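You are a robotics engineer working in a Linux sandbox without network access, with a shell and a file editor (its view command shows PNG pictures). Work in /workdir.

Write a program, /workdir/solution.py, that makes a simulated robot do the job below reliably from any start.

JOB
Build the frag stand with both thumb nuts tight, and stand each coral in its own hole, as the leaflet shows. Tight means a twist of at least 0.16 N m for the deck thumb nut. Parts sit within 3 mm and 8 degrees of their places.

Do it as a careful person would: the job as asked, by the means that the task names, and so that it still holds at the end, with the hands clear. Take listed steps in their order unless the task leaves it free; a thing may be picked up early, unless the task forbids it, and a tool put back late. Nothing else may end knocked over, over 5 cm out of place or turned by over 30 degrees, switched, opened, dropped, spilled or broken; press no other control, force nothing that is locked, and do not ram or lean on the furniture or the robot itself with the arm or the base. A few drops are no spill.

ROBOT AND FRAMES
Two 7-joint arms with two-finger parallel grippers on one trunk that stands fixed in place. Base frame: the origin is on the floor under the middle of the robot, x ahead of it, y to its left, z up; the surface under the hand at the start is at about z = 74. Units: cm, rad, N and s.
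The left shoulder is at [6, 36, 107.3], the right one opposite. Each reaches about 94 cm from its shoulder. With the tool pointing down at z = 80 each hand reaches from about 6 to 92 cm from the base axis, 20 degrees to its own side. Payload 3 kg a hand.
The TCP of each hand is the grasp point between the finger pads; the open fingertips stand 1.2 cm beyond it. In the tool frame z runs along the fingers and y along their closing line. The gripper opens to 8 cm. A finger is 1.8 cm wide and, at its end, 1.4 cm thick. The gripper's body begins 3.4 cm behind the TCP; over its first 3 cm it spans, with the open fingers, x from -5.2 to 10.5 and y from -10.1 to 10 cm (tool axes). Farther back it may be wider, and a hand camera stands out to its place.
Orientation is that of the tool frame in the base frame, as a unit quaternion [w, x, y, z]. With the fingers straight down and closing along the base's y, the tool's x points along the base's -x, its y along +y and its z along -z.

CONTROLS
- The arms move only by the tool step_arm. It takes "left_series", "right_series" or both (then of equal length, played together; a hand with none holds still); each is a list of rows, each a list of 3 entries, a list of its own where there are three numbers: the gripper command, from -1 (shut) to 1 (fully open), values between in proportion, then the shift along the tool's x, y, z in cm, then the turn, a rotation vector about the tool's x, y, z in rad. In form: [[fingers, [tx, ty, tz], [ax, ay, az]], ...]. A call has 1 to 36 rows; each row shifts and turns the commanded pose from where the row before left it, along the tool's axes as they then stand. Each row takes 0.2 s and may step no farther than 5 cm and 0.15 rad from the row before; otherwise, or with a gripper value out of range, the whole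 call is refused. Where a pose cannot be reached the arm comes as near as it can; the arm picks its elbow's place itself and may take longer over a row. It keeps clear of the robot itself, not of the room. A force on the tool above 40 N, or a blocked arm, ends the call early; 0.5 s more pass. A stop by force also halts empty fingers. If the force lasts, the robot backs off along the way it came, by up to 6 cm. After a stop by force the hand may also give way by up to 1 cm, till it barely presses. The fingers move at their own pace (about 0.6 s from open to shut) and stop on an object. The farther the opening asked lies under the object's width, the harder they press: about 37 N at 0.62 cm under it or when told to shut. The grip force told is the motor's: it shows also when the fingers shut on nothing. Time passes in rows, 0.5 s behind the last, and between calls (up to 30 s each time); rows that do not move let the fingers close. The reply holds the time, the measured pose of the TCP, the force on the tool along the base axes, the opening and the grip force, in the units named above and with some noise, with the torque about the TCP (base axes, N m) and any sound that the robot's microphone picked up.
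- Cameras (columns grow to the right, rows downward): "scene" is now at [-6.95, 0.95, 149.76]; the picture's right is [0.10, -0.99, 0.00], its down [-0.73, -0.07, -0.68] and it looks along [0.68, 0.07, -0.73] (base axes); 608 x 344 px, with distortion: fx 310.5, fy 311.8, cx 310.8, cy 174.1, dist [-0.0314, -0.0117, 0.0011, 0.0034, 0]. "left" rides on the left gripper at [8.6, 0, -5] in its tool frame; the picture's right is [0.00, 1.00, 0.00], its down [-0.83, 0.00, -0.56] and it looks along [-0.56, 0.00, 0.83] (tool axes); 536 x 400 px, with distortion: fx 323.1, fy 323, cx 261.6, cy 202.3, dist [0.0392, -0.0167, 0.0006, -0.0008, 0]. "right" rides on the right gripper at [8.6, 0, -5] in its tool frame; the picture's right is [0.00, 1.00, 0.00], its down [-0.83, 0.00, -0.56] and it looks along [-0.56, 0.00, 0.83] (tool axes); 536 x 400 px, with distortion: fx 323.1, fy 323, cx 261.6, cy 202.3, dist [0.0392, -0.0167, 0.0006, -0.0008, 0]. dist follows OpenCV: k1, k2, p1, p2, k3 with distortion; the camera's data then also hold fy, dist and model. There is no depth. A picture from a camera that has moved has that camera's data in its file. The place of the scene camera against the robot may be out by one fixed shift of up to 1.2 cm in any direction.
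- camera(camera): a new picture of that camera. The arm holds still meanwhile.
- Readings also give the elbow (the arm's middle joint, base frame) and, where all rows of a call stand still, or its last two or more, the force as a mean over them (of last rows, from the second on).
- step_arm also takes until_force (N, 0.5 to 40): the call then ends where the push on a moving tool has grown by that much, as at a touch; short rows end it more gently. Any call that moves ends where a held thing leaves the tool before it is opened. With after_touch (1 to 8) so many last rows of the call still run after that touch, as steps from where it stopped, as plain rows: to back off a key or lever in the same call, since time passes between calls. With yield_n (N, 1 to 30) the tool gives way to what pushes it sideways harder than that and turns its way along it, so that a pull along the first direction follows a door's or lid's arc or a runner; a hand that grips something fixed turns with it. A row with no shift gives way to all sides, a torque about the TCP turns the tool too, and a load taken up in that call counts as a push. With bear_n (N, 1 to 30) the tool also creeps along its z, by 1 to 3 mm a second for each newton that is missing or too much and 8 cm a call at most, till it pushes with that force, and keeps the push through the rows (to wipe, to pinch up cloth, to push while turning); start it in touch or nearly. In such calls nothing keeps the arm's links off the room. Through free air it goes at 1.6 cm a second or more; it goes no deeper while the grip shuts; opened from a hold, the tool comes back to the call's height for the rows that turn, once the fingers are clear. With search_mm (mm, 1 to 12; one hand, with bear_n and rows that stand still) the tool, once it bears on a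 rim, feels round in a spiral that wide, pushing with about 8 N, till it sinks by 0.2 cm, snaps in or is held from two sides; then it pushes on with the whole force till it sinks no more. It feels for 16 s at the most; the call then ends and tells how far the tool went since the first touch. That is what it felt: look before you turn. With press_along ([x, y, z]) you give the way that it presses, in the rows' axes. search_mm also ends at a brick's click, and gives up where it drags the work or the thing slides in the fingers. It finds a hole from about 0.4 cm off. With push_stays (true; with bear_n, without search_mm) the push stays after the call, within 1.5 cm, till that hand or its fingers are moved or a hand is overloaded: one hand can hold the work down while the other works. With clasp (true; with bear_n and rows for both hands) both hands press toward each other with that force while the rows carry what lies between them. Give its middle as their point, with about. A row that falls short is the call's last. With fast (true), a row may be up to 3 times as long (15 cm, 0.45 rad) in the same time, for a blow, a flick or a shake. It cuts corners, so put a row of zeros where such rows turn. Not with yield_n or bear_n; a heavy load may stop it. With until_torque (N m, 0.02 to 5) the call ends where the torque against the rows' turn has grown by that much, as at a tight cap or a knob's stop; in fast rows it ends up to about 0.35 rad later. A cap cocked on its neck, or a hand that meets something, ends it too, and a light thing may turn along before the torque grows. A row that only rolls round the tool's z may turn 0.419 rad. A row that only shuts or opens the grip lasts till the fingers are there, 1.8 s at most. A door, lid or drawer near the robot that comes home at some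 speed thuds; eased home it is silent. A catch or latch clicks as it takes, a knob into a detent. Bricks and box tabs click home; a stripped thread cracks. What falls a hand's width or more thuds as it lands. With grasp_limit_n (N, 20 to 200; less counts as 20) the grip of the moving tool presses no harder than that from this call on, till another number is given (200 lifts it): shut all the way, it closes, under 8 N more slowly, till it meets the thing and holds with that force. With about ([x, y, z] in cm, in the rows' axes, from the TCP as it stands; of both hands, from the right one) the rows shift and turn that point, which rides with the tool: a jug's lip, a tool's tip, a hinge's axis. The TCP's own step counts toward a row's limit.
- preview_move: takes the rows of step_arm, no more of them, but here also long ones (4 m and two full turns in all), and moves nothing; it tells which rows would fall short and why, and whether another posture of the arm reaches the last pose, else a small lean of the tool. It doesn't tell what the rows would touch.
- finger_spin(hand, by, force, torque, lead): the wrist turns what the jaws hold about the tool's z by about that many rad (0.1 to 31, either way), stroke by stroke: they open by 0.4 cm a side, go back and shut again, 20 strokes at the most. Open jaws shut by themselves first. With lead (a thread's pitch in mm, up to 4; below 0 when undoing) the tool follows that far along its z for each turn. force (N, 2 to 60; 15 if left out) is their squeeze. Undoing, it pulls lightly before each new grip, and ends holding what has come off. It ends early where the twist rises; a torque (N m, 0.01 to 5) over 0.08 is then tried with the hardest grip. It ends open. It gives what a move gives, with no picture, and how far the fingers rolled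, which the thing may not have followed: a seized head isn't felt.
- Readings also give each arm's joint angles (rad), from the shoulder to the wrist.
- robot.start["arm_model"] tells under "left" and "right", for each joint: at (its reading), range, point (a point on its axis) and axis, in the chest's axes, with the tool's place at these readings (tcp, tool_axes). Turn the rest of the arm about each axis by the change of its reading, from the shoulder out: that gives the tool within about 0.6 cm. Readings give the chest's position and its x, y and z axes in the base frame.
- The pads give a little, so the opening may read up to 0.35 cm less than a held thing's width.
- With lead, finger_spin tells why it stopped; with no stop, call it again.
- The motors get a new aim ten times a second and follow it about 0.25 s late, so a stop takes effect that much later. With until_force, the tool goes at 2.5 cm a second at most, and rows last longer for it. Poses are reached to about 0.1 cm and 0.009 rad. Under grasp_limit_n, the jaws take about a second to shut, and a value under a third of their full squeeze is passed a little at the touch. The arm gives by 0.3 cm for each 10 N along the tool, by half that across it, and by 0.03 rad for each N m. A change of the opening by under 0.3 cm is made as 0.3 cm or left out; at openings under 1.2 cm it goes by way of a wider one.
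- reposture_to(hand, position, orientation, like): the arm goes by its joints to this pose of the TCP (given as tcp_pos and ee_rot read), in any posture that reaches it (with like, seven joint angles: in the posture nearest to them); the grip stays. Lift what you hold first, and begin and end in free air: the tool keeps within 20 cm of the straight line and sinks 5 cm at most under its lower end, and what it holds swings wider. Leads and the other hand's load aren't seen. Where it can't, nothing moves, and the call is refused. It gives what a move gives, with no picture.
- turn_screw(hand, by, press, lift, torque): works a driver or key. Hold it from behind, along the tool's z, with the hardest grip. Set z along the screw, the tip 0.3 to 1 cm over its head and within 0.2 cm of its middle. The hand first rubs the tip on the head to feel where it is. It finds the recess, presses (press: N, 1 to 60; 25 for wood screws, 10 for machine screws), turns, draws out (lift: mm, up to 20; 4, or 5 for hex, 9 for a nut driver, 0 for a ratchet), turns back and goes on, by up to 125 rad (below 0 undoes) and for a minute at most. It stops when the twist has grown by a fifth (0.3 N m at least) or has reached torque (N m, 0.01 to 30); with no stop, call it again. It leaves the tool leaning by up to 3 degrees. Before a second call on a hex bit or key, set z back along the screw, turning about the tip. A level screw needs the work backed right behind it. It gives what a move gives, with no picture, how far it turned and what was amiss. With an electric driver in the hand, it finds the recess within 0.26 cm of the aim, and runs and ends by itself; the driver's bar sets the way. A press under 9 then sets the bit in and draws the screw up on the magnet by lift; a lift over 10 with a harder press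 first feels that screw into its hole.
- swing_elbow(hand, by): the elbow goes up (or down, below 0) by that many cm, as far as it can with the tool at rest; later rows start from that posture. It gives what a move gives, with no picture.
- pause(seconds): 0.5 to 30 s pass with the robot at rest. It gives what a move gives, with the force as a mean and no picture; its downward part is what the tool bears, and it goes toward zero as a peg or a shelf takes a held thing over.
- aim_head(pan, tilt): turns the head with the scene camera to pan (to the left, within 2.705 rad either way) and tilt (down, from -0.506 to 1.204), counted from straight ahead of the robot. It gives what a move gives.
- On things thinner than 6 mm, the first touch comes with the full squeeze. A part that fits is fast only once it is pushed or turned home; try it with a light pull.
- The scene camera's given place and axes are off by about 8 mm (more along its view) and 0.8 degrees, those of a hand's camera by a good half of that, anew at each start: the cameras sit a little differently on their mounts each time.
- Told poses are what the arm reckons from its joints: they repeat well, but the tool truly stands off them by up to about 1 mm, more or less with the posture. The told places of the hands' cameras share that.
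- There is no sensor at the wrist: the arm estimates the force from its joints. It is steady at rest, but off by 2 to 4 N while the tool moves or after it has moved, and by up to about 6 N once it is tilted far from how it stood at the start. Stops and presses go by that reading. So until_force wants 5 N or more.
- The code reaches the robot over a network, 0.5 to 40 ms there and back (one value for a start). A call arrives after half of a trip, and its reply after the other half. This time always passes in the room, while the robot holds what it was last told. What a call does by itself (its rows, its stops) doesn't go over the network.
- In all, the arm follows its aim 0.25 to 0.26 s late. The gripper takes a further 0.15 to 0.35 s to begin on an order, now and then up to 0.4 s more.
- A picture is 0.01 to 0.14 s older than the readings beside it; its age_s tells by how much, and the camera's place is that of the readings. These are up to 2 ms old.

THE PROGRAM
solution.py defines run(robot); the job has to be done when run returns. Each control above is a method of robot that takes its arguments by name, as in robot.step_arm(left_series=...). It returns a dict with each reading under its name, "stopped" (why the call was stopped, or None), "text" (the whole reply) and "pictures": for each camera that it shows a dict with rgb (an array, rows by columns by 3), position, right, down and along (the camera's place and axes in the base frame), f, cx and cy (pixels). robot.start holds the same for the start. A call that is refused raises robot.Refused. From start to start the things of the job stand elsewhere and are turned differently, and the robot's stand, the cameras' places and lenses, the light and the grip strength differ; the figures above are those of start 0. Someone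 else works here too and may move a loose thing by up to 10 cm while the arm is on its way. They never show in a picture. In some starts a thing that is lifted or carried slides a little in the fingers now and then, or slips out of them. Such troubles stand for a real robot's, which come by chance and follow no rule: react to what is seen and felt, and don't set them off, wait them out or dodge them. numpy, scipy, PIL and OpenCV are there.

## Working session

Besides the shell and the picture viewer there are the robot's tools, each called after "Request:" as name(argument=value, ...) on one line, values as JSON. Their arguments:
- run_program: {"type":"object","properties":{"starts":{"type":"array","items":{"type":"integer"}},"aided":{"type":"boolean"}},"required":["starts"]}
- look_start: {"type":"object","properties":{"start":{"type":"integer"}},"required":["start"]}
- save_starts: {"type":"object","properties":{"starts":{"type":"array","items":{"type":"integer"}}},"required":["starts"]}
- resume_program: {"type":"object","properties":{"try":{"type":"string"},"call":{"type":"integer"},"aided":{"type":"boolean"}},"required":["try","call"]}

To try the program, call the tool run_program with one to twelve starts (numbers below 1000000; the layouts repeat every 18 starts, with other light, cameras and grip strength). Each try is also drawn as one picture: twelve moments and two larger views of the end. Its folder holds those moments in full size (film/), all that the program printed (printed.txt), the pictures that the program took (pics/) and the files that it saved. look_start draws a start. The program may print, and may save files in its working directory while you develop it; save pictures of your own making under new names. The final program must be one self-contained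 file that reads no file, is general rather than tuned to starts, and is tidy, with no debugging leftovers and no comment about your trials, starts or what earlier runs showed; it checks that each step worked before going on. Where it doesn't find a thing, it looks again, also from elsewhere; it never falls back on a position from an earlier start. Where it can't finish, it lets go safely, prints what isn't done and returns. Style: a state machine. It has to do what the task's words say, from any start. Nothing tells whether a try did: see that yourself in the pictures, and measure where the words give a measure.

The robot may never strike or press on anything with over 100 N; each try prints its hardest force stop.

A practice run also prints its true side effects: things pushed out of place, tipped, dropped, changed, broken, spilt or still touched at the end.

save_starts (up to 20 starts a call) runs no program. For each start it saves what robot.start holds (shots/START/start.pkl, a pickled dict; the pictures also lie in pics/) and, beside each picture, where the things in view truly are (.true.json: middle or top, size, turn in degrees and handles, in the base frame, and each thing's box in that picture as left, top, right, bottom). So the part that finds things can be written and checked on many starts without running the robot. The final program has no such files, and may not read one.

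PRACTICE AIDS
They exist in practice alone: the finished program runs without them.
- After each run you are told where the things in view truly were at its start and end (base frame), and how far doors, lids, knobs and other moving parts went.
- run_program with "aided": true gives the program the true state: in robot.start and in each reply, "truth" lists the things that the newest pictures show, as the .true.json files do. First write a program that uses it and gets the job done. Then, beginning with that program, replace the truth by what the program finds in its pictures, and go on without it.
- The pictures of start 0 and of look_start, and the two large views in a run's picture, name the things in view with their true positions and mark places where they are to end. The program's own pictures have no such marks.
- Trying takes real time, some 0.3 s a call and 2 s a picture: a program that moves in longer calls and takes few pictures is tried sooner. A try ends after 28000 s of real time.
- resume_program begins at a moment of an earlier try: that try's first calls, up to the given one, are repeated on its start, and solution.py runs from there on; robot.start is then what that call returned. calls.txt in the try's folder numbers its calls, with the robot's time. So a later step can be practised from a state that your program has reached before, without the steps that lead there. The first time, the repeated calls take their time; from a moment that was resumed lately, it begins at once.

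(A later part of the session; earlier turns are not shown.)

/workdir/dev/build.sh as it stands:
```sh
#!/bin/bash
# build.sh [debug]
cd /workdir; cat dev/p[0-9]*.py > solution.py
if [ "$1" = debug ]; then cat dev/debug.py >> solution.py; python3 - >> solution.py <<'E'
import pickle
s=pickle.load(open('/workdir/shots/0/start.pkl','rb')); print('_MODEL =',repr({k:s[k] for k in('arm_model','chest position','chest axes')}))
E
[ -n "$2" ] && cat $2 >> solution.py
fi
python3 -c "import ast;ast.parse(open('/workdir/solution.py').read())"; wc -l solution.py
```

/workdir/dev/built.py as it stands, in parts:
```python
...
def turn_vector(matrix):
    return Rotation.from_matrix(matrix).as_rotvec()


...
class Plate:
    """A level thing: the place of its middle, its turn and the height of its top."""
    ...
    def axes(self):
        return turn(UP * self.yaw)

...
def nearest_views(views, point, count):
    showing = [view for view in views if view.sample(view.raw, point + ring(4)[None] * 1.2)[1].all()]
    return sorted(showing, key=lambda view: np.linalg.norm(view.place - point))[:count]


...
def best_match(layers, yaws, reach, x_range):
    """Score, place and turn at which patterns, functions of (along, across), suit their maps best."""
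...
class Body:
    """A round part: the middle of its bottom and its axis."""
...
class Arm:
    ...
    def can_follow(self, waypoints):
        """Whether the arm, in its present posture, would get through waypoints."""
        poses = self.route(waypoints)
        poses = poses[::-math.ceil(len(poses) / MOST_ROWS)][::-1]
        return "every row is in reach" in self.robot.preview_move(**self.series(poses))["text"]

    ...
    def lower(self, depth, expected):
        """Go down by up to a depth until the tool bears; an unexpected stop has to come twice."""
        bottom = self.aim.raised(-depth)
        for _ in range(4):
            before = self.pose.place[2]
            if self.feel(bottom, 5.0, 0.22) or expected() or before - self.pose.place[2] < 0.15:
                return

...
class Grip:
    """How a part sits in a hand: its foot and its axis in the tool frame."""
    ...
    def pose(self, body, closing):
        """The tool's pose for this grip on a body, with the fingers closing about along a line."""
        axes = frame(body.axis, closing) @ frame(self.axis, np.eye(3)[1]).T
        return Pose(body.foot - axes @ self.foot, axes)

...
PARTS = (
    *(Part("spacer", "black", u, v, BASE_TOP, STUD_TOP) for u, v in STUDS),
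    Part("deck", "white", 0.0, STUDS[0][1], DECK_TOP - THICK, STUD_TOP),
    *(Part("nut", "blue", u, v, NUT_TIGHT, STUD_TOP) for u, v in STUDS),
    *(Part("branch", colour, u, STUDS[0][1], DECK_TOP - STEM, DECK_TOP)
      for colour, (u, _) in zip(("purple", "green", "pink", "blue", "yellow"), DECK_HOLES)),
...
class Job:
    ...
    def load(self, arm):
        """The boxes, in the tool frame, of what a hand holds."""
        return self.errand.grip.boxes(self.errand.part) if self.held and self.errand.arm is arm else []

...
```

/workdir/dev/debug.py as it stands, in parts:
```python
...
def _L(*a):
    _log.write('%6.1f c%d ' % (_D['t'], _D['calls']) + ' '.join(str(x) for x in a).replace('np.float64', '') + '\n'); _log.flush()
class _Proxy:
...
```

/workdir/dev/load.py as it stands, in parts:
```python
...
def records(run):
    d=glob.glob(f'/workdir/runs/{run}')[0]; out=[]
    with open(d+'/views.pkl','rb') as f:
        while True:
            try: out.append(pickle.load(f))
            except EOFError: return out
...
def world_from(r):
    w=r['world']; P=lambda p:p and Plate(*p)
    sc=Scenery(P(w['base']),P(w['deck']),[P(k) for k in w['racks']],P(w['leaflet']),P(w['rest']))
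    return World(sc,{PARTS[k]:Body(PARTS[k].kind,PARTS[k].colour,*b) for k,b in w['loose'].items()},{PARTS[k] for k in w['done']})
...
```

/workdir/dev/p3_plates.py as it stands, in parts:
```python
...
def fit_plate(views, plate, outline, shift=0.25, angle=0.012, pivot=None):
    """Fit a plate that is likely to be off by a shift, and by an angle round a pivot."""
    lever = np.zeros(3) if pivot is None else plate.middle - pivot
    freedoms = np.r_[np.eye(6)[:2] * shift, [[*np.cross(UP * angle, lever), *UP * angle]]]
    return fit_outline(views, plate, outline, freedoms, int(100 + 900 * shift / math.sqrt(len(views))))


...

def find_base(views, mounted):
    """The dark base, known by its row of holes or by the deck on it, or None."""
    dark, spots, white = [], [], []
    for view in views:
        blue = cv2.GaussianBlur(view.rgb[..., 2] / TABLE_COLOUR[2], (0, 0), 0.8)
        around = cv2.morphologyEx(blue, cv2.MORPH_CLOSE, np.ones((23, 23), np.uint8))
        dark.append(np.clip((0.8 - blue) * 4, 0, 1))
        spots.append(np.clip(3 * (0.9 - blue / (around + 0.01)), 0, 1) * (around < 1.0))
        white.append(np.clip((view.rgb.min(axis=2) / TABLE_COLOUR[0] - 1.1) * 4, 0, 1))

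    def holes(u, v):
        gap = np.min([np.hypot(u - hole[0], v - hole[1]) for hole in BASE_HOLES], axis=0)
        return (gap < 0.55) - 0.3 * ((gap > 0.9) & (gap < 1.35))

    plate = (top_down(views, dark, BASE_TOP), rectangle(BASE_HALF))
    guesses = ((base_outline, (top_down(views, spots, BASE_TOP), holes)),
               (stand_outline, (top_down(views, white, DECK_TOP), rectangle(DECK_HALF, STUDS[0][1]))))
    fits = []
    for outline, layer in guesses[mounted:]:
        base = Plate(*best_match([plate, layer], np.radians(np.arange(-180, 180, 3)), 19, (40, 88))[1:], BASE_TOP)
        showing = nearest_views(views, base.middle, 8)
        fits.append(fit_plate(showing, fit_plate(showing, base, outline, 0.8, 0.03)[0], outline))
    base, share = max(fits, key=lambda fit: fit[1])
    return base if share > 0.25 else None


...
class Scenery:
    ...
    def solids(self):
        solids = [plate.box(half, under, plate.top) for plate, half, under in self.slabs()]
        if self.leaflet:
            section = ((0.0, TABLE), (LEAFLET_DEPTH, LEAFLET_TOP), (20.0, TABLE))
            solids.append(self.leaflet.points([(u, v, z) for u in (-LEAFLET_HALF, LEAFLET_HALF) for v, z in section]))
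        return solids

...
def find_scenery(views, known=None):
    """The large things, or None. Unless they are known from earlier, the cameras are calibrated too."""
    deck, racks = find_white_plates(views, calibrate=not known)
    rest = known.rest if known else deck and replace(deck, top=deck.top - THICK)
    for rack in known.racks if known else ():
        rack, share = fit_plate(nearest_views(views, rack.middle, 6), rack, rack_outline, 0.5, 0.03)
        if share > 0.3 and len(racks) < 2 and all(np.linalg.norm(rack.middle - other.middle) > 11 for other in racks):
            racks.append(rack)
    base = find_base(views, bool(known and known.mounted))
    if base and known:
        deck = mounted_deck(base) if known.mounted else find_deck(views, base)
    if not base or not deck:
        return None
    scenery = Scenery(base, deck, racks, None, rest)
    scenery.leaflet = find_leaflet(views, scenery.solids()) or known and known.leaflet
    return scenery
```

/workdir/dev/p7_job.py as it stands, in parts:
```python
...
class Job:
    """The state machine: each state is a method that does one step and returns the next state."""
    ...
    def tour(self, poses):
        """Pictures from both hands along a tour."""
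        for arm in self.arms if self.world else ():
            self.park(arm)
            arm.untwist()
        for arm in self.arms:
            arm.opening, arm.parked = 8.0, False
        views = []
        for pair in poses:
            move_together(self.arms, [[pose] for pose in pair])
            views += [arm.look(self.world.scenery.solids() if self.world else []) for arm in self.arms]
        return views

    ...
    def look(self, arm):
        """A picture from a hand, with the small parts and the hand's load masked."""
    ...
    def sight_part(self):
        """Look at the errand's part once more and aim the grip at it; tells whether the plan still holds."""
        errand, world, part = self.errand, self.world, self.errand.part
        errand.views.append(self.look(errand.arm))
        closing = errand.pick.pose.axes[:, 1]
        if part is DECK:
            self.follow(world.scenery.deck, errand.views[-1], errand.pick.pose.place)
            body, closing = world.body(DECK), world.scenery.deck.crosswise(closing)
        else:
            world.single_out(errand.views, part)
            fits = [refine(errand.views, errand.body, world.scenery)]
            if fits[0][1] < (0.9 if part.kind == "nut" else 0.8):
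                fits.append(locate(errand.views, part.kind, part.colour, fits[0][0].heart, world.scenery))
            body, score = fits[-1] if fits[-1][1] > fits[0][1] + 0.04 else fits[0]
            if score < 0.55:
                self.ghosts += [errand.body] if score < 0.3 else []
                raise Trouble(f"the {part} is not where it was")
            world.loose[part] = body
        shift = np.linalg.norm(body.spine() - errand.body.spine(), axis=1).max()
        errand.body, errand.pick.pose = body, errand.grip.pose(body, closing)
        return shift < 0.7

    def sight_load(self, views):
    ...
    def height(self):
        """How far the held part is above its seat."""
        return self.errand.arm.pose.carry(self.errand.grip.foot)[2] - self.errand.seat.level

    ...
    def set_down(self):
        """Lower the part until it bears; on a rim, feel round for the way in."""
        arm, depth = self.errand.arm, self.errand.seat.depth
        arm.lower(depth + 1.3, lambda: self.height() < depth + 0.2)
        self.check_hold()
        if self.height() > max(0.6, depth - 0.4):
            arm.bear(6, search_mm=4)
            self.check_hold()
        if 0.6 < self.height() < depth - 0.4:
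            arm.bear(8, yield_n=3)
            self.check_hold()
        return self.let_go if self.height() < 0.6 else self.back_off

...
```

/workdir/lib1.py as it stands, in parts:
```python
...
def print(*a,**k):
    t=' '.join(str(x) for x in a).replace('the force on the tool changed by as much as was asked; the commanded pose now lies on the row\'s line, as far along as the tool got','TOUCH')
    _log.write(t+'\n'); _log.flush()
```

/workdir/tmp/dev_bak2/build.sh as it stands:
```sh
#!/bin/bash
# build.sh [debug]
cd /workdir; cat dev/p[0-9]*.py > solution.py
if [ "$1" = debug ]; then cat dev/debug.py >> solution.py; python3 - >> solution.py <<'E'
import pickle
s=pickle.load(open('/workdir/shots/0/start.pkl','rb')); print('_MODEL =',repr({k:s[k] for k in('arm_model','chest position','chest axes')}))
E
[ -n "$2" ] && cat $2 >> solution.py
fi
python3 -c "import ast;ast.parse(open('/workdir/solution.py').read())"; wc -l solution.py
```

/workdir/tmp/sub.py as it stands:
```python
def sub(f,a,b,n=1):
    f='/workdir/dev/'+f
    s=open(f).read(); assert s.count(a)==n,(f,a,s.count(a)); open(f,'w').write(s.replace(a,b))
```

Request:
resume_program(try="029_start86", call=94, aided=true)

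```text
start 86: the program ran to its end; ended at 147 s after 8 calls; force stops 0; side effects: none; picture: runs/030_start86/film.png
truly, at the start (base frame, cm): frag stand base middle [63.0, -0.7, 78.3], turned -86.0 degrees; upper deck middle [50.8, -0.1, 76.2], turned -92.0 degrees; deck spacer middle [62.4, 36.3, 76.0], turned -80.0 degrees; deck spacer middle [62.0, -39.3, 76.0], turned 37.0 degrees; purple branch coral middle [76.1, -36.4, 77.3], turned -134.0 degrees; green branch coral middle [76.8, -24.9, 77.3], turned -90.0 degrees; pink branch coral middle [76.0, 13.3, 75.2], turned 168.0 degrees; blue branch coral middle [50.9, -25.1, 77.3], turned -42.0 degrees; yellow branch coral middle [78.3, -7.9, 77.3], turned -45.0 degrees; red dome coral middle [72.1, 41.5, 76.2], turned -7.0 degrees; green polyp coral middle [59.0, -34.4, 76.1], turned 20.0 degrees; teal dome coral middle [53.2, 36.6, 76.2], turned -21.0 degrees; orange polyp coral middle [47.4, 25.7, 76.1], turned 91.0 degrees; yellow dome coral middle [83.2, -26.9, 76.2], turned -146.0 degrees; purple polyp coral middle [77.5, -2.1, 76.1], turned -64.0 degrees; deck thumb nut middle [79.3, 4.0, 74.8], turned 174.0 degrees
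truly, at the end (base frame, cm): frag stand base middle [63.0, -0.7, 78.3], turned -86.0 degrees; upper deck middle [50.8, -0.1, 76.2], turned -92.0 degrees; deck spacer middle [62.4, 36.3, 76.0], turned -80.0 degrees; deck spacer middle [62.0, -39.3, 76.0], turned 37.0 degrees; purple branch coral middle [76.1, -36.4, 77.3], turned -134.0 degrees; green branch coral middle [76.8, -24.9, 77.3], turned -90.0 degrees; pink branch coral middle [76.6, 14.7, 75.2], turned 164.0 degrees; blue branch coral middle [50.9, -25.1, 77.3], turned -42.0 degrees; yellow branch coral middle [78.3, -7.9, 77.3], turned -45.0 degrees; green polyp coral middle [59.0, -34.4, 76.1], turned 20.0 degrees; teal dome coral middle [53.2, 36.6, 76.2], turned -21.0 degrees; orange polyp coral middle [47.4, 25.7, 76.1], turned 91.0 degrees; yellow dome coral middle [83.2, -26.9, 76.2], turned -146.0 degrees; purple polyp coral middle [77.5, -2.1, 76.1], turned -64.0 degrees; deck thumb nut middle [79.3, 4.0, 74.8], turned 174.0 degrees; deck thumb nut middle [74.8, -15.4, 74.8], turned 123.0 degrees
time_s: 141.9
left_tcp_pos: [77.46, 17.73, 83.87]
left_ee_rot: [-0.178, -0.682, 0.708, 0.047]
left_force: [-0.6, -1.5, -1.0]
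left_mean force: [-0.59, -1.49, -1.0]
left_ft_torque: [-0.02, 0.0, -0.04]
left_width: 2.65
left_finger_force: 0.1
left_joint angles: [0.124, 1.157, 0.14, 0.808, 0.108, 1.464, 1.705]
left_elbow: [37.79, 30.91, 112.5]
right_tcp_pos: [38.14, -49.92, 108.1]
right_ee_rot: [-0.001, 0.001, 1.0, 0.002]
right_force: [0.6, -0.2, 1.1]
right_mean force: [0.56, -0.26, 1.12]
right_ft_torque: [0.07, -0.01, -0.22]
right_width: 8.0
right_finger_force: 0.0
right_joint angles: [-0.037, -0.668, -0.335, 2.635, -0.222, 1.157, -0.213]
right_elbow: [-7.61, -38.18, 136.91]
chest position: [-0.01, -0.01, 107.32]
chest axes: [[1.0, 0.0, 0.0], [0.0, 1.0, 0.0], [0.0, 0.0, 1.0]]
head pan, tilt: [0.002, 0.826]
[[-0.00666313 -0.94871341 -0.31606719]
 [-0.98216801  0.06559657 -0.17619049]
 [ 0.1878872   0.3092571  -0.93223304]]
every row is in reach
[77.43, 17.73, 82.84] [0.124, 1.173, 0.138, 0.805, 0.108, 1.452, 1.702] [0.7, -0.6, -1.3] None []
[77.48, 17.74, 81.85] [0.126, 1.194, 0.138, 0.791, 0.108, 1.445, 1.7] [1.5, -0.5, 1.5] None []
[77.45, 17.72, 80.85] [0.127, 1.213, 0.136, 0.782, 0.108, 1.436, 1.696] [1.3, -0.1, -0.3] None []
[77.45, 17.74, 79.85] [0.129, 1.232, 0.134, 0.771, 0.108, 1.428, 1.695] [0.2, -0.7, 0.3] None []
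[77.44, 17.74, 78.82] [0.131, 1.258, 0.133, 0.75, 0.108, 1.422, 1.693] [0.4, 2.0, 0.0] None []
[77.52, 17.78, 77.84] [0.134, 1.286, 0.133, 0.723, 0.108, 1.422, 1.691] [-0.2, -2.1, -0.7] None []
```

```bash
cd /workdir && cat > tmp/t51.py <<'E'
import sys; sys.path.insert(0,'/workdir/dev')
from load import *
R=records('029_start86')
for k in (40,41,42,43):
    r=R[k]; print(k,r['state'],r['tcp'],r['body'],r['grip'])
    if r['body']:
        g=Grip(*r['grip']); b=Body('branch','pink',*r['body']); P=g.pose(b,r['tool'][:,1]); print(P.place, turn_vector(P.axes@r['tool'].T))
w=world_from(R[43]); b=w.loose[PARTS[7]]; print(b); P=g.pose(b,R[42]['tool'][:,1]); print(P.place, turn_vector(P.axes@R[42]['tool'].T))
E
python3 tmp/t51.py; ls runs/029_start86; head -c 600 runs/029_start86/printed.txt
```

```text
40 approach [72.61 17.72 85.71] (array([77.37, 17.65, 76.54]), array([-0.21, -0.86, -0.46])) (array([-0.1 ,  0.  ,  0.22]), array([0.77, 0.  , 0.64]), 1.08)
[77.44 17.59 76.76] [-0. -0.  0.]
41 approach [77.45 17.72 83.83] (array([77.37, 17.65, 76.54]), array([-0.21, -0.86, -0.46])) (array([-0.1 ,  0.  ,  0.22]), array([0.77, 0.  , 0.64]), 1.08)
[77.44 17.59 76.76] [ 0. -0.  0.]
42 take [77.5  17.67 79.87] (array([77.52, 17.56, 76.4 ]), array([-0.29, -0.84, -0.46])) (array([-0.1 ,  0.  ,  0.22]), array([0.77, 0.  , 0.64]), 1.08)
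[77.59 17.49 76.61] [-0.    0.01 -0.02]
43 survey [ 44.17  40.07 108.08] None None
Body(kind='branch', colour='pink', foot=array([77.54, 17.54, 76.43]), axis=array([-0.29, -0.84, -0.45]))
[77.61 17.47 76.64] [-0.01  0.02 -0.02]
calls.txt
film
film.png
log.txt
pics
printed.txt
solution.py
views.pkl
lift: the left arm did not get there: stopped in row 2 (left hand): the held thing left the tool; the commanded pose is now the measured one
take: the left arm did not get there: out of reach
lift: the right hand did not come up freely: stopped in row 5 (right hand): the held thing left the tool; the commanded pose is now the measured one
The stand is built and every coral stands in its hole.
```

```bash
cd /workdir && cat > solution.py <<'E'
import numpy as np
from scipy.spatial.transform import Rotation
def run(robot):
    r=robot.start
    print(r['text'][:1500].split('truth')[0])
    w,x,y,z=r['left_ee_rot']; R=Rotation.from_quat([x,y,z,w]).as_matrix(); print(R)
    d=(np.array([0.1,-0.2,-1.73])@R).tolist(); a=(np.array([-0.01,0.02,-0.02])@R).tolist()
    print(robot.preview_move(left_series=[[2.68/4-1,d,a]])['text'])
    print(robot.preview_move(left_series=[[2.68/4-1,d,[0,0,0]]])['text'])
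    for rows in ([[2.68/4-1,d,a]],[[2.68/4-1,[0,0,0],[0,0,0]]]*3):
        r=robot.step_arm(left_series=rows)
        print(r['left_tcp_pos'],r['left_joint angles'],r['left_force'],r['stopped'], [l for l in r['text'].split('\n') if l and not l.startswith(('left','right','chest','head','truth'))], list(r))
E
python3 -c "
import pickle
s=pickle.load(open('/workdir/shots/0/start.pkl','rb')); print(s['arm_model']['left']['range'])"
```

```text
[[-2.86234, 2.86234], [-1.72788, 1.72788], [-2.86234, 2.86234], [0.10472, 3.03687], [-2.86234, 2.86234], [-0.57596, 3.12414], [-3.64774, 2.07694]]
```

Request:
resume_program(try="029_start86", call=95, aided=true)

```text
start 86: the program ran to its end; ended at 145 s after 4 calls; force stops 0; side effects: none; picture: runs/031_start86/film.png
truly, at the start (base frame, cm): frag stand base middle [63.0, -0.7, 78.3], turned -86.0 degrees; upper deck middle [50.8, -0.1, 76.2], turned -92.0 degrees; deck spacer middle [62.4, 36.3, 76.0], turned -80.0 degrees; deck spacer middle [62.0, -39.3, 76.0], turned 37.0 degrees; purple branch coral middle [76.1, -36.4, 77.3], turned -134.0 degrees; green branch coral middle [76.8, -24.9, 77.3], turned -90.0 degrees; pink branch coral middle [76.0, 13.3, 75.2], turned 168.0 degrees; blue branch coral middle [50.9, -25.1, 77.3], turned -42.0 degrees; yellow branch coral middle [78.3, -7.9, 77.3], turned -45.0 degrees; red dome coral middle [72.1, 41.5, 76.2], turned -7.0 degrees; green polyp coral middle [59.0, -34.4, 76.1], turned 20.0 degrees; teal dome coral middle [53.2, 36.6, 76.2], turned -21.0 degrees; orange polyp coral middle [47.4, 25.7, 76.1], turned 91.0 degrees; yellow dome coral middle [83.2, -26.9, 76.2], turned -146.0 degrees; purple polyp coral middle [77.5,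 -2.1, 76.1], turned -64.0 degrees; deck thumb nut middle [79.3, 4.0, 74.8], turned 174.0 degrees
truly, at the end (base frame, cm): frag stand base middle [63.0, -0.7, 78.3], turned -86.0 degrees; upper deck middle [50.8, -0.1, 76.2], turned -92.0 degrees; deck spacer middle [62.4, 36.3, 76.0], turned -80.0 degrees; deck spacer middle [62.0, -39.3, 76.0], turned 37.0 degrees; purple branch coral middle [76.1, -36.4, 77.3], turned -134.0 degrees; green branch coral middle [76.8, -24.9, 77.3], turned -90.0 degrees; pink branch coral middle [76.6, 14.7, 75.2], turned 164.0 degrees; blue branch coral middle [50.9, -25.1, 77.3], turned -42.0 degrees; yellow branch coral middle [78.3, -7.9, 77.3], turned -45.0 degrees; green polyp coral middle [59.0, -34.4, 76.1], turned 20.0 degrees; teal dome coral middle [53.2, 36.6, 76.2], turned -21.0 degrees; orange polyp coral middle [47.4, 25.7, 76.1], turned 91.0 degrees; yellow dome coral middle [83.2, -26.9, 76.2], turned -146.0 degrees; purple polyp coral middle [77.5, -2.1, 76.1], turned -64.0 degrees; deck thumb nut middle [79.3, 4.0, 74.8], turned 174.0 degrees; deck thumb nut middle [74.8, -15.4, 74.8], turned 123.0 degrees
time_s: 143.4
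left_tcp_pos: [77.48, 17.67, 79.87]
left_ee_rot: [-0.178, -0.663, 0.725, 0.064]
left_force: [-0.8, -0.7, -0.7]
left_ft_torque: [-0.02, -0.05, 0.21]
left_width: 2.65
left_finger_force: 0.1
left_joint angles: [0.155, 1.405, 0.138, 0.447, 0.073, 1.609, 1.674]
left_elbow: [37.9, 29.8, 104.38]
left hand out of reach, approached as far as the arm can: row 5 (row 5: the arm is stretched; short by 1.0 cm and 0.017 rad)
right_tcp_pos: [38.14, -49.93, 108.07]
right_ee_rot: [-0.001, 0.001, 1.0, 0.002]
right_force: [0.1, -0.2, 1.3]
right_ft_torque: [0.13, -0.18, -0.23]
right_width: 8.0
right_finger_force: 0.1
right_joint angles: [-0.037, -0.668, -0.335, 2.635, -0.222, 1.157, -0.213]
right_elbow: [-7.6, -38.2, 136.89]
left joints allow a turn about the tool's z of: [5.411, -0.349]
chest position: [-0.01, -0.01, 107.32]
chest axes: [[1.0, 0.0, 0.0], [0.0, 1.0, 0.0], [0.0, 0.0, 1.0]]
head pan, tilt: [0.002, 0.826]
[[-0.05841111 -0.93765273 -0.34263028]
 [-0.98317639  0.11353342 -0.14308863]
 [ 0.17306743  0.32850803 -0.92850963]]
left hand would fall short: row 1 (row 1: the arm is stretched; short by 1.5 cm and 0.035 rad; no clear posture reaches the last pose from here; it does with the tool turned by [-0.035, -0.506, 0.105] rad about the base axes)
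every row is in reach
[77.32, 17.7, 79.58] [0.155, 1.41, 0.138, 0.443, 0.079, 1.613, 1.663] [0.1, 0.2, -2.1] None ['time_s: 144.3'] ['stopped', 'text', 'time_s', 'left_tcp_pos', 'left_ee_rot', 'left_force', 'left_ft_torque', 'left_width', 'left_finger_force', 'left_joint angles', 'left_elbow', 'left hand out of reach, approached as far as the arm can', 'right_tcp_pos', 'right_ee_rot', 'right_force', 'right_ft_torque', 'right_width', 'right_finger_force', 'right_joint angles', 'right_elbow', "left joints allow a turn about the tool's z of", 'chest position', 'chest axes', 'head pan, tilt', 'truth', 'pictures']
[77.37, 17.62, 79.63] [0.155, 1.41, 0.138, 0.445, 0.079, 1.611, 1.665] [0.5, 1.6, -2.9] None ['time_s: 145.4'] ['stopped', 'text', 'time_s', 'left_tcp_pos', 'left_ee_rot', 'left_force', 'left_mean force', 'left_ft_torque', 'left_width', 'left_finger_force', 'left_joint angles', 'left_elbow', 'right_tcp_pos', 'right_ee_rot', 'right_force', 'right_mean force', 'right_ft_torque', 'right_width', 'right_finger_force', 'right_joint angles', 'right_elbow', "left joints allow a turn about the tool's z of", 'chest position', 'chest axes', 'head pan, tilt', 'truth', 'pictures']
```

```bash
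cd /workdir && ls dev tmp | head -120; grep -l "_MODEL\|resume" dev/*.py tmp/*.py; df -h /workdir | tail -1; du -sh runs
```

```text
dev:
build.sh
built.py
debug.py
load.py
p1_base.py
p2_view.py
p3_plates.py
p4_parts.py
p5_arm.py
p6_plan.py
p7_job.py
x_nut.py
x_palm.py
x_reach.py

tmp:
a.png
b.png
c.png
cam.py
col.py
dev_bak1
dev_bak2
e1.py
e2.py
e3.py
e4.py
e5.py
geo1.py
geo2.py
geo3.py
lg.sh
m0.png
m1.png
m2.png
map.py
mont.py
mount0.npy
names.py
o1
o1.txt
o2
o2.txt
old
p4z_new.py
par.sh
pc.sh
plan_all.py
probe_run.py
probe_run2.py
probe_run3.py
scene48.pkl
scene49.pkl
scene50.pkl
scene51.pkl
scene53.pkl
scene54.pkl
scene55.pkl
scene56.pkl
scene57.pkl
scene58.pkl
scene59.pkl
scene60.pkl
scene61.pkl
scene62.pkl
scene63.pkl
scene64.pkl
scene65.pkl
show.py
sub.py
survey_run.py
t1.py
t10.py
t11.py
t12.py
t13.py
t14.py
t15.py
t16.py
t17.py
t18.py
t2.py
t3.py
t30.py
t31.py
t32.py
t33.py
t34.py
t35.py
t36.py
t37.py
t38.py
t4.py
t40.py
t41.py
t42.py
t43.py
t5.py
t50.py
t51.py
t6.py
t7.py
t8.py
t9.py
tile.py
world48.pkl
world49.pkl
world50.pkl
world51.pkl
world53.pkl
world54.pkl
world55.pkl
world56.pkl
world57.pkl
world58.pkl
world59.pkl
world60.pkl
world61.pkl
world62.pkl
dev/debug.py
/dev/vda        252G  2.8G   79G   4% /
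1.3G	runs
```

```bash
cd /workdir && for r in 029_start86 029_start87 024_start75 024_start84 024_start85 024_start87 023_start72; do echo "## $r"; grep -h -B3 'left the tool' runs/$r/log.txt | grep -v TROUBLE | cut -c1-200; done
```

```text
## 029_start86
  75.2 c54    . step l n1 p[76.66, 16.09, 76.3] f[1.1, 0.7, 0.6] tz0.08 w0.94 q7 1.393 q3 -0.3   
  75.2 c54 == lift pink branch coral
  76.7 c55    . step l n5 p[76.64, 16.08, 78.85] f[-0.1, 0.5, -1.7] tz-0.09 w0.94 q7 1.398 q3 -0.3 {'until_force': 12.0}  
  77.8 c56    . step l n2 p[76.61, 16.09, 83.27] f[0.6, -0.5, 0.1] tz-0.04 w0.0 q7 1.407 q3 -0.3  stopped in row 2 (left hand): the held thing left the tool; the commanded pose is now the measured one
--
 366.9 c257    . step r n4 p[50.68, -0.01, 76.53] f[0.4, -1.2, 1.1] tz-0.07 w6.58 q7 -0.824 q3 0.0 {'until_force': 8.0}  
 368.5 c258    . step r n1 p[50.68, 0.0, 76.56] f[1.0, -1.2, 1.0] tz-0.02 w4.99 q7 -0.834 q3 0.0   
 368.5 c258 == lift white deck
 370.2 c259    . step r n5 p[50.65, -0.04, 79.04] f[0.7, -0.2, 0.3] tz-0.18 w3.17 q7 -0.834 q3 0.0 {'until_force': 12.0} stopped in row 5 (right hand): the held thing left the tool; the commanded pose
## 029_start87
 745.7 c500    . step r n5 p[54.8, -29.73, 79.68] f[-0.2, 0.8, -2.3] tz0.02 w2.85 q7 -0.641 q3 0.1 {'until_force': 12.0}  
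 746.6 c501    . step r n2 p[54.79, -29.67, 84.12] f[-0.9, -0.5, -0.1] tz0.04 w2.94 q7 -0.668 q3 0.1   
 746.6 c501 == carry yellow branch coral
 747.2 c503    . step r n5 p[55.87, -28.85, 84.56] f[-0.7, -0.5, -1.5] tz-0.01 w0.0 q7 -0.71 q3 0.2  stopped in row 1 (right hand): the held thing left the tool; the commanded pose is now the measured
## 024_start75
 497.3 c243    . step r n4 p[76.0, -37.05, 77.71] f[-0.2, 0.2, -1.6] tz0.02 w2.42 q7 -0.393 el121 {'until_force': 12.0}  
 498.2 c244    . step r n2 p[75.98, -37.04, 82.61] f[0.6, 0.3, -1.1] tz-0.1 w2.42 q7 -0.393 el123   
 498.2 c244 == carry blue nut
 499.2 c245    . step r n9 p[72.36, -29.73, 84.75] f[-0.5, -1.0, 0.1] tz-0.06 w0.0 q7 -0.6 el127  stopped in row 3 (right hand): the held thing left the tool; the commanded pose is now the measured on
## 024_start84
## 024_start85
 798.1 c429    . step l n4 p[81.07, 38.84, 79.01] f[0.3, 0.4, -1.8] tz-0.06 w2.84 q7 -2.255 el113 {'until_force': 12.0}  
 799.1 c430    . step l n2 p[81.04, 38.89, 84.08] f[1.9, 2.0, -0.4] tz-0.09 w2.84 q7 -2.248 el116   
 799.1 c430 == carry orange polyp coral
 800.9 c431    . step l n14 p[74.02, 19.87, 87.1] f[1.4, 0.2, 0.4] tz-0.07 w0.0 q7 -2.255 el123  stopped in row 7 (left hand): the held thing left the tool; the commanded pose is now the measured one 
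## 024_start87
## 023_start72
```

```bash
cd /workdir && cp -r dev tmp/dev_bak3 && cat > tmp/e6.py <<'E'
from sub import sub
sub('p3_plates.py','''def find_base(views, mounted):
    """The dark base, known by its row of holes or by the deck on it, or None."""
    dark, spots, white = [], [], []
''','''def find_base(views, known):
    """The dark base, where it was or else known by its row of holes or the deck on it; or None."""
    def fit(base, outline):
        showing = nearest_views(views, base.middle, 8)
        return fit_plate(showing, fit_plate(showing, base, outline, 0.8, 0.03)[0], outline)

    mounted = bool(known and known.mounted)
    fits = [fit(known.base, stand_outline if mounted else base_outline)] if known else []
    if fits and fits[0][1] > 0.5:
        return fits[0][0]
    dark, spots, white = [], [], []
''')
sub('p3_plates.py','''    fits = []
    for outline, layer in guesses[mounted:]:
        base = Plate(*best_match([plate, layer], np.radians(np.arange(-180, 180, 3)), 19, (40, 88))[1:], BASE_TOP)
        showing = nearest_views(views, base.middle, 8)
        fits.append(fit_plate(showing, fit_plate(showing, base, outline, 0.8, 0.03)[0], outline))
    base, share = max(fits, key=lambda fit: fit[1])
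''','''    for outline, layer in guesses[mounted:]:
        _, x, y, yaw = best_match([plate, layer], np.radians(np.arange(-180, 180, 3)), 19, (40, 88))
        fits.append(fit(Plate(x, y, yaw, BASE_TOP), outline))
    base, share = max(fits, key=lambda found: found[1])
''')
sub('p3_plates.py','base = find_base(views, bool(known and known.mounted))','base = find_base(views, known)')
sub('p7_job.py','views += [arm.look(self.world.scenery.solids() if self.world else []) for arm in self.arms]','views += [self.look(arm) if self.world else arm.look([]) for arm in self.arms]')
sub('p7_job.py','        return shift < 0.7\n','        return shift < 0.7 and errand.arm.can_follow([errand.pick.pose])\n')
sub('p7_job.py','''        arm.lower(depth + 1.3, lambda: self.height() < depth + 0.2)
''','''        arm.lower(depth + 1.3, lambda: self.height() < 0.6 or depth - 0.4 < self.height() < depth + 0.2)
''')
E
cd tmp && python3 e6.py && cd .. && cat > dev/x_chaos.py <<'E'

# ---- chaos: drop things on purpose
import random as _random
_C = dict(count=None, n=collections.Counter(), rng=None)
_getattr0 = _Proxy.__getattr__
def _getattr(s, name):
    f = _getattr0(s, name)
    if _C['rng'] is None: _C['rng'] = _random.Random(int(np.asarray(s._r.start['pictures']['left']['rgb']).sum()) if s._r.start.get('pictures') else 1)
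    if name != 'step_arm': return f
    def call(**kw):
        j = _D['job']
        if _C['count'] is None or not (j and j.held and _D['state'] in ('lift', 'carry')): return f(**kw)
        key = j.errand.arm.hand + '_series'
        if key not in kw: return f(**kw)
        rows = kw[key]
        if _D['state'] == 'carry' and _C['count'] >= len(rows): _C['count'] = _C['rng'].randrange(len(rows))
        if _C['count'] >= len(rows):
            _C['count'] -= len(rows); return f(**kw)
        k, _C['count'] = _C['count'], None
        o = min(1.0, (j.errand.arm.width + 1.0) / 4 - 1)
        _L('## CHAOS drop', j.errand.part, _D['state'], k, len(rows))
        f(**{key: rows[:k] + [[o, r[1], r[2]] for r in rows[k:k + 2]]})
        rep = f(**{key: [[-1.0, [0, 0, 0], [0, 0, 0]]]})
        if rep[j.errand.arm.hand + '_width'] < j.errand.arm.width - 0.4: rep['stopped'] = 'chaos: the held thing left the tool'
        else: rep['stopped'] = 'chaos: caught again'
        return rep
    return call
_Proxy.__getattr__ = _getattr
_lift1 = Job.lift
def lift(s):
    kind = s.errand.part.kind; kind = 'coral' if kind in CORALS else kind
    p, most = CHAOS.get(kind, (0, 0)); _C['count'] = None
    if s.errand.seat and s.errand.seat.final and _C['n'][kind] < most and _C['rng'].random() < p:
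        _C['n'][kind] += 1; _C['count'] = _C['rng'].randint(5, 18)
    return _lift1(s)
Job.lift = lift
_choose1 = Job.choose
def choose(s):
    if len(s.world.done) >= CHAOS_END: return None
    return _choose1(s)
Job.choose = choose
E
cat dev/x_chaos.py > tmp/x1.py; echo "CHAOS = dict(spacer=(1, 2), deck=(1, 1), nut=(1, 2)); CHAOS_END = 5" >> tmp/x1.py; dev/build.sh debug tmp/x1.py; python3 tmp/names.py
```

```text
2413 solution.py
unused local u in holes
unused local v in holes
unused local section in solids
unused local point in level_at
unused local along in body_outline
unused local side in body_outline
unused local up in body_outline
unused local out in body_outline
unused local head in locate
unused local radius in locate
unused local hiding in colour_spots
unused local maps in colour_spots
unused local fingers in series
unused local first in move_together
unused local pitch in edge_points
unused local loops in hand_points
unused local limit in way
unused local z in way
unused local height in shifting_grips
unused local width in shifting_grips
unused local way_out in stances
unused local shifts in stances
unused local but in bodies
unused local cost in offers
unused local level in table_seats
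unused local hull in table_seats
unused local room in table_seats
unused local lowest in open_pose
unused local expected in find_world
['Counter', 'Refused', 'T', '__name__', 'add', 'all', 'any', 'append', 'argmax', 'argmin', 'as_matrix', 'as_quat', 'as_rotvec', 'astype', 'cKDTree', 'camera', 'copy', 'count', 'default_rng', 'defaultdict', 'diagonal', 'finger_spin', 'from_matrix', 'from_quat', 'from_rotvec', 'fromkeys', 'get', 'index', 'insert', 'integers', 'items', 'join', 'least_squares', 'max', 'mean', 'min', 'norm', 'normal', 'pause', 'pop', 'preview_move', 'query', 'ravel', 'reduce', 'remove', 'reposture_to', 'reshape', 'shape', 'start', 'step_arm', 'sum', 'swapaxes', 'tolist', 'transpose', 'update', 'values']
long [(751, 134), (1114, 131), (1264, 133), (1308, 135)]
```

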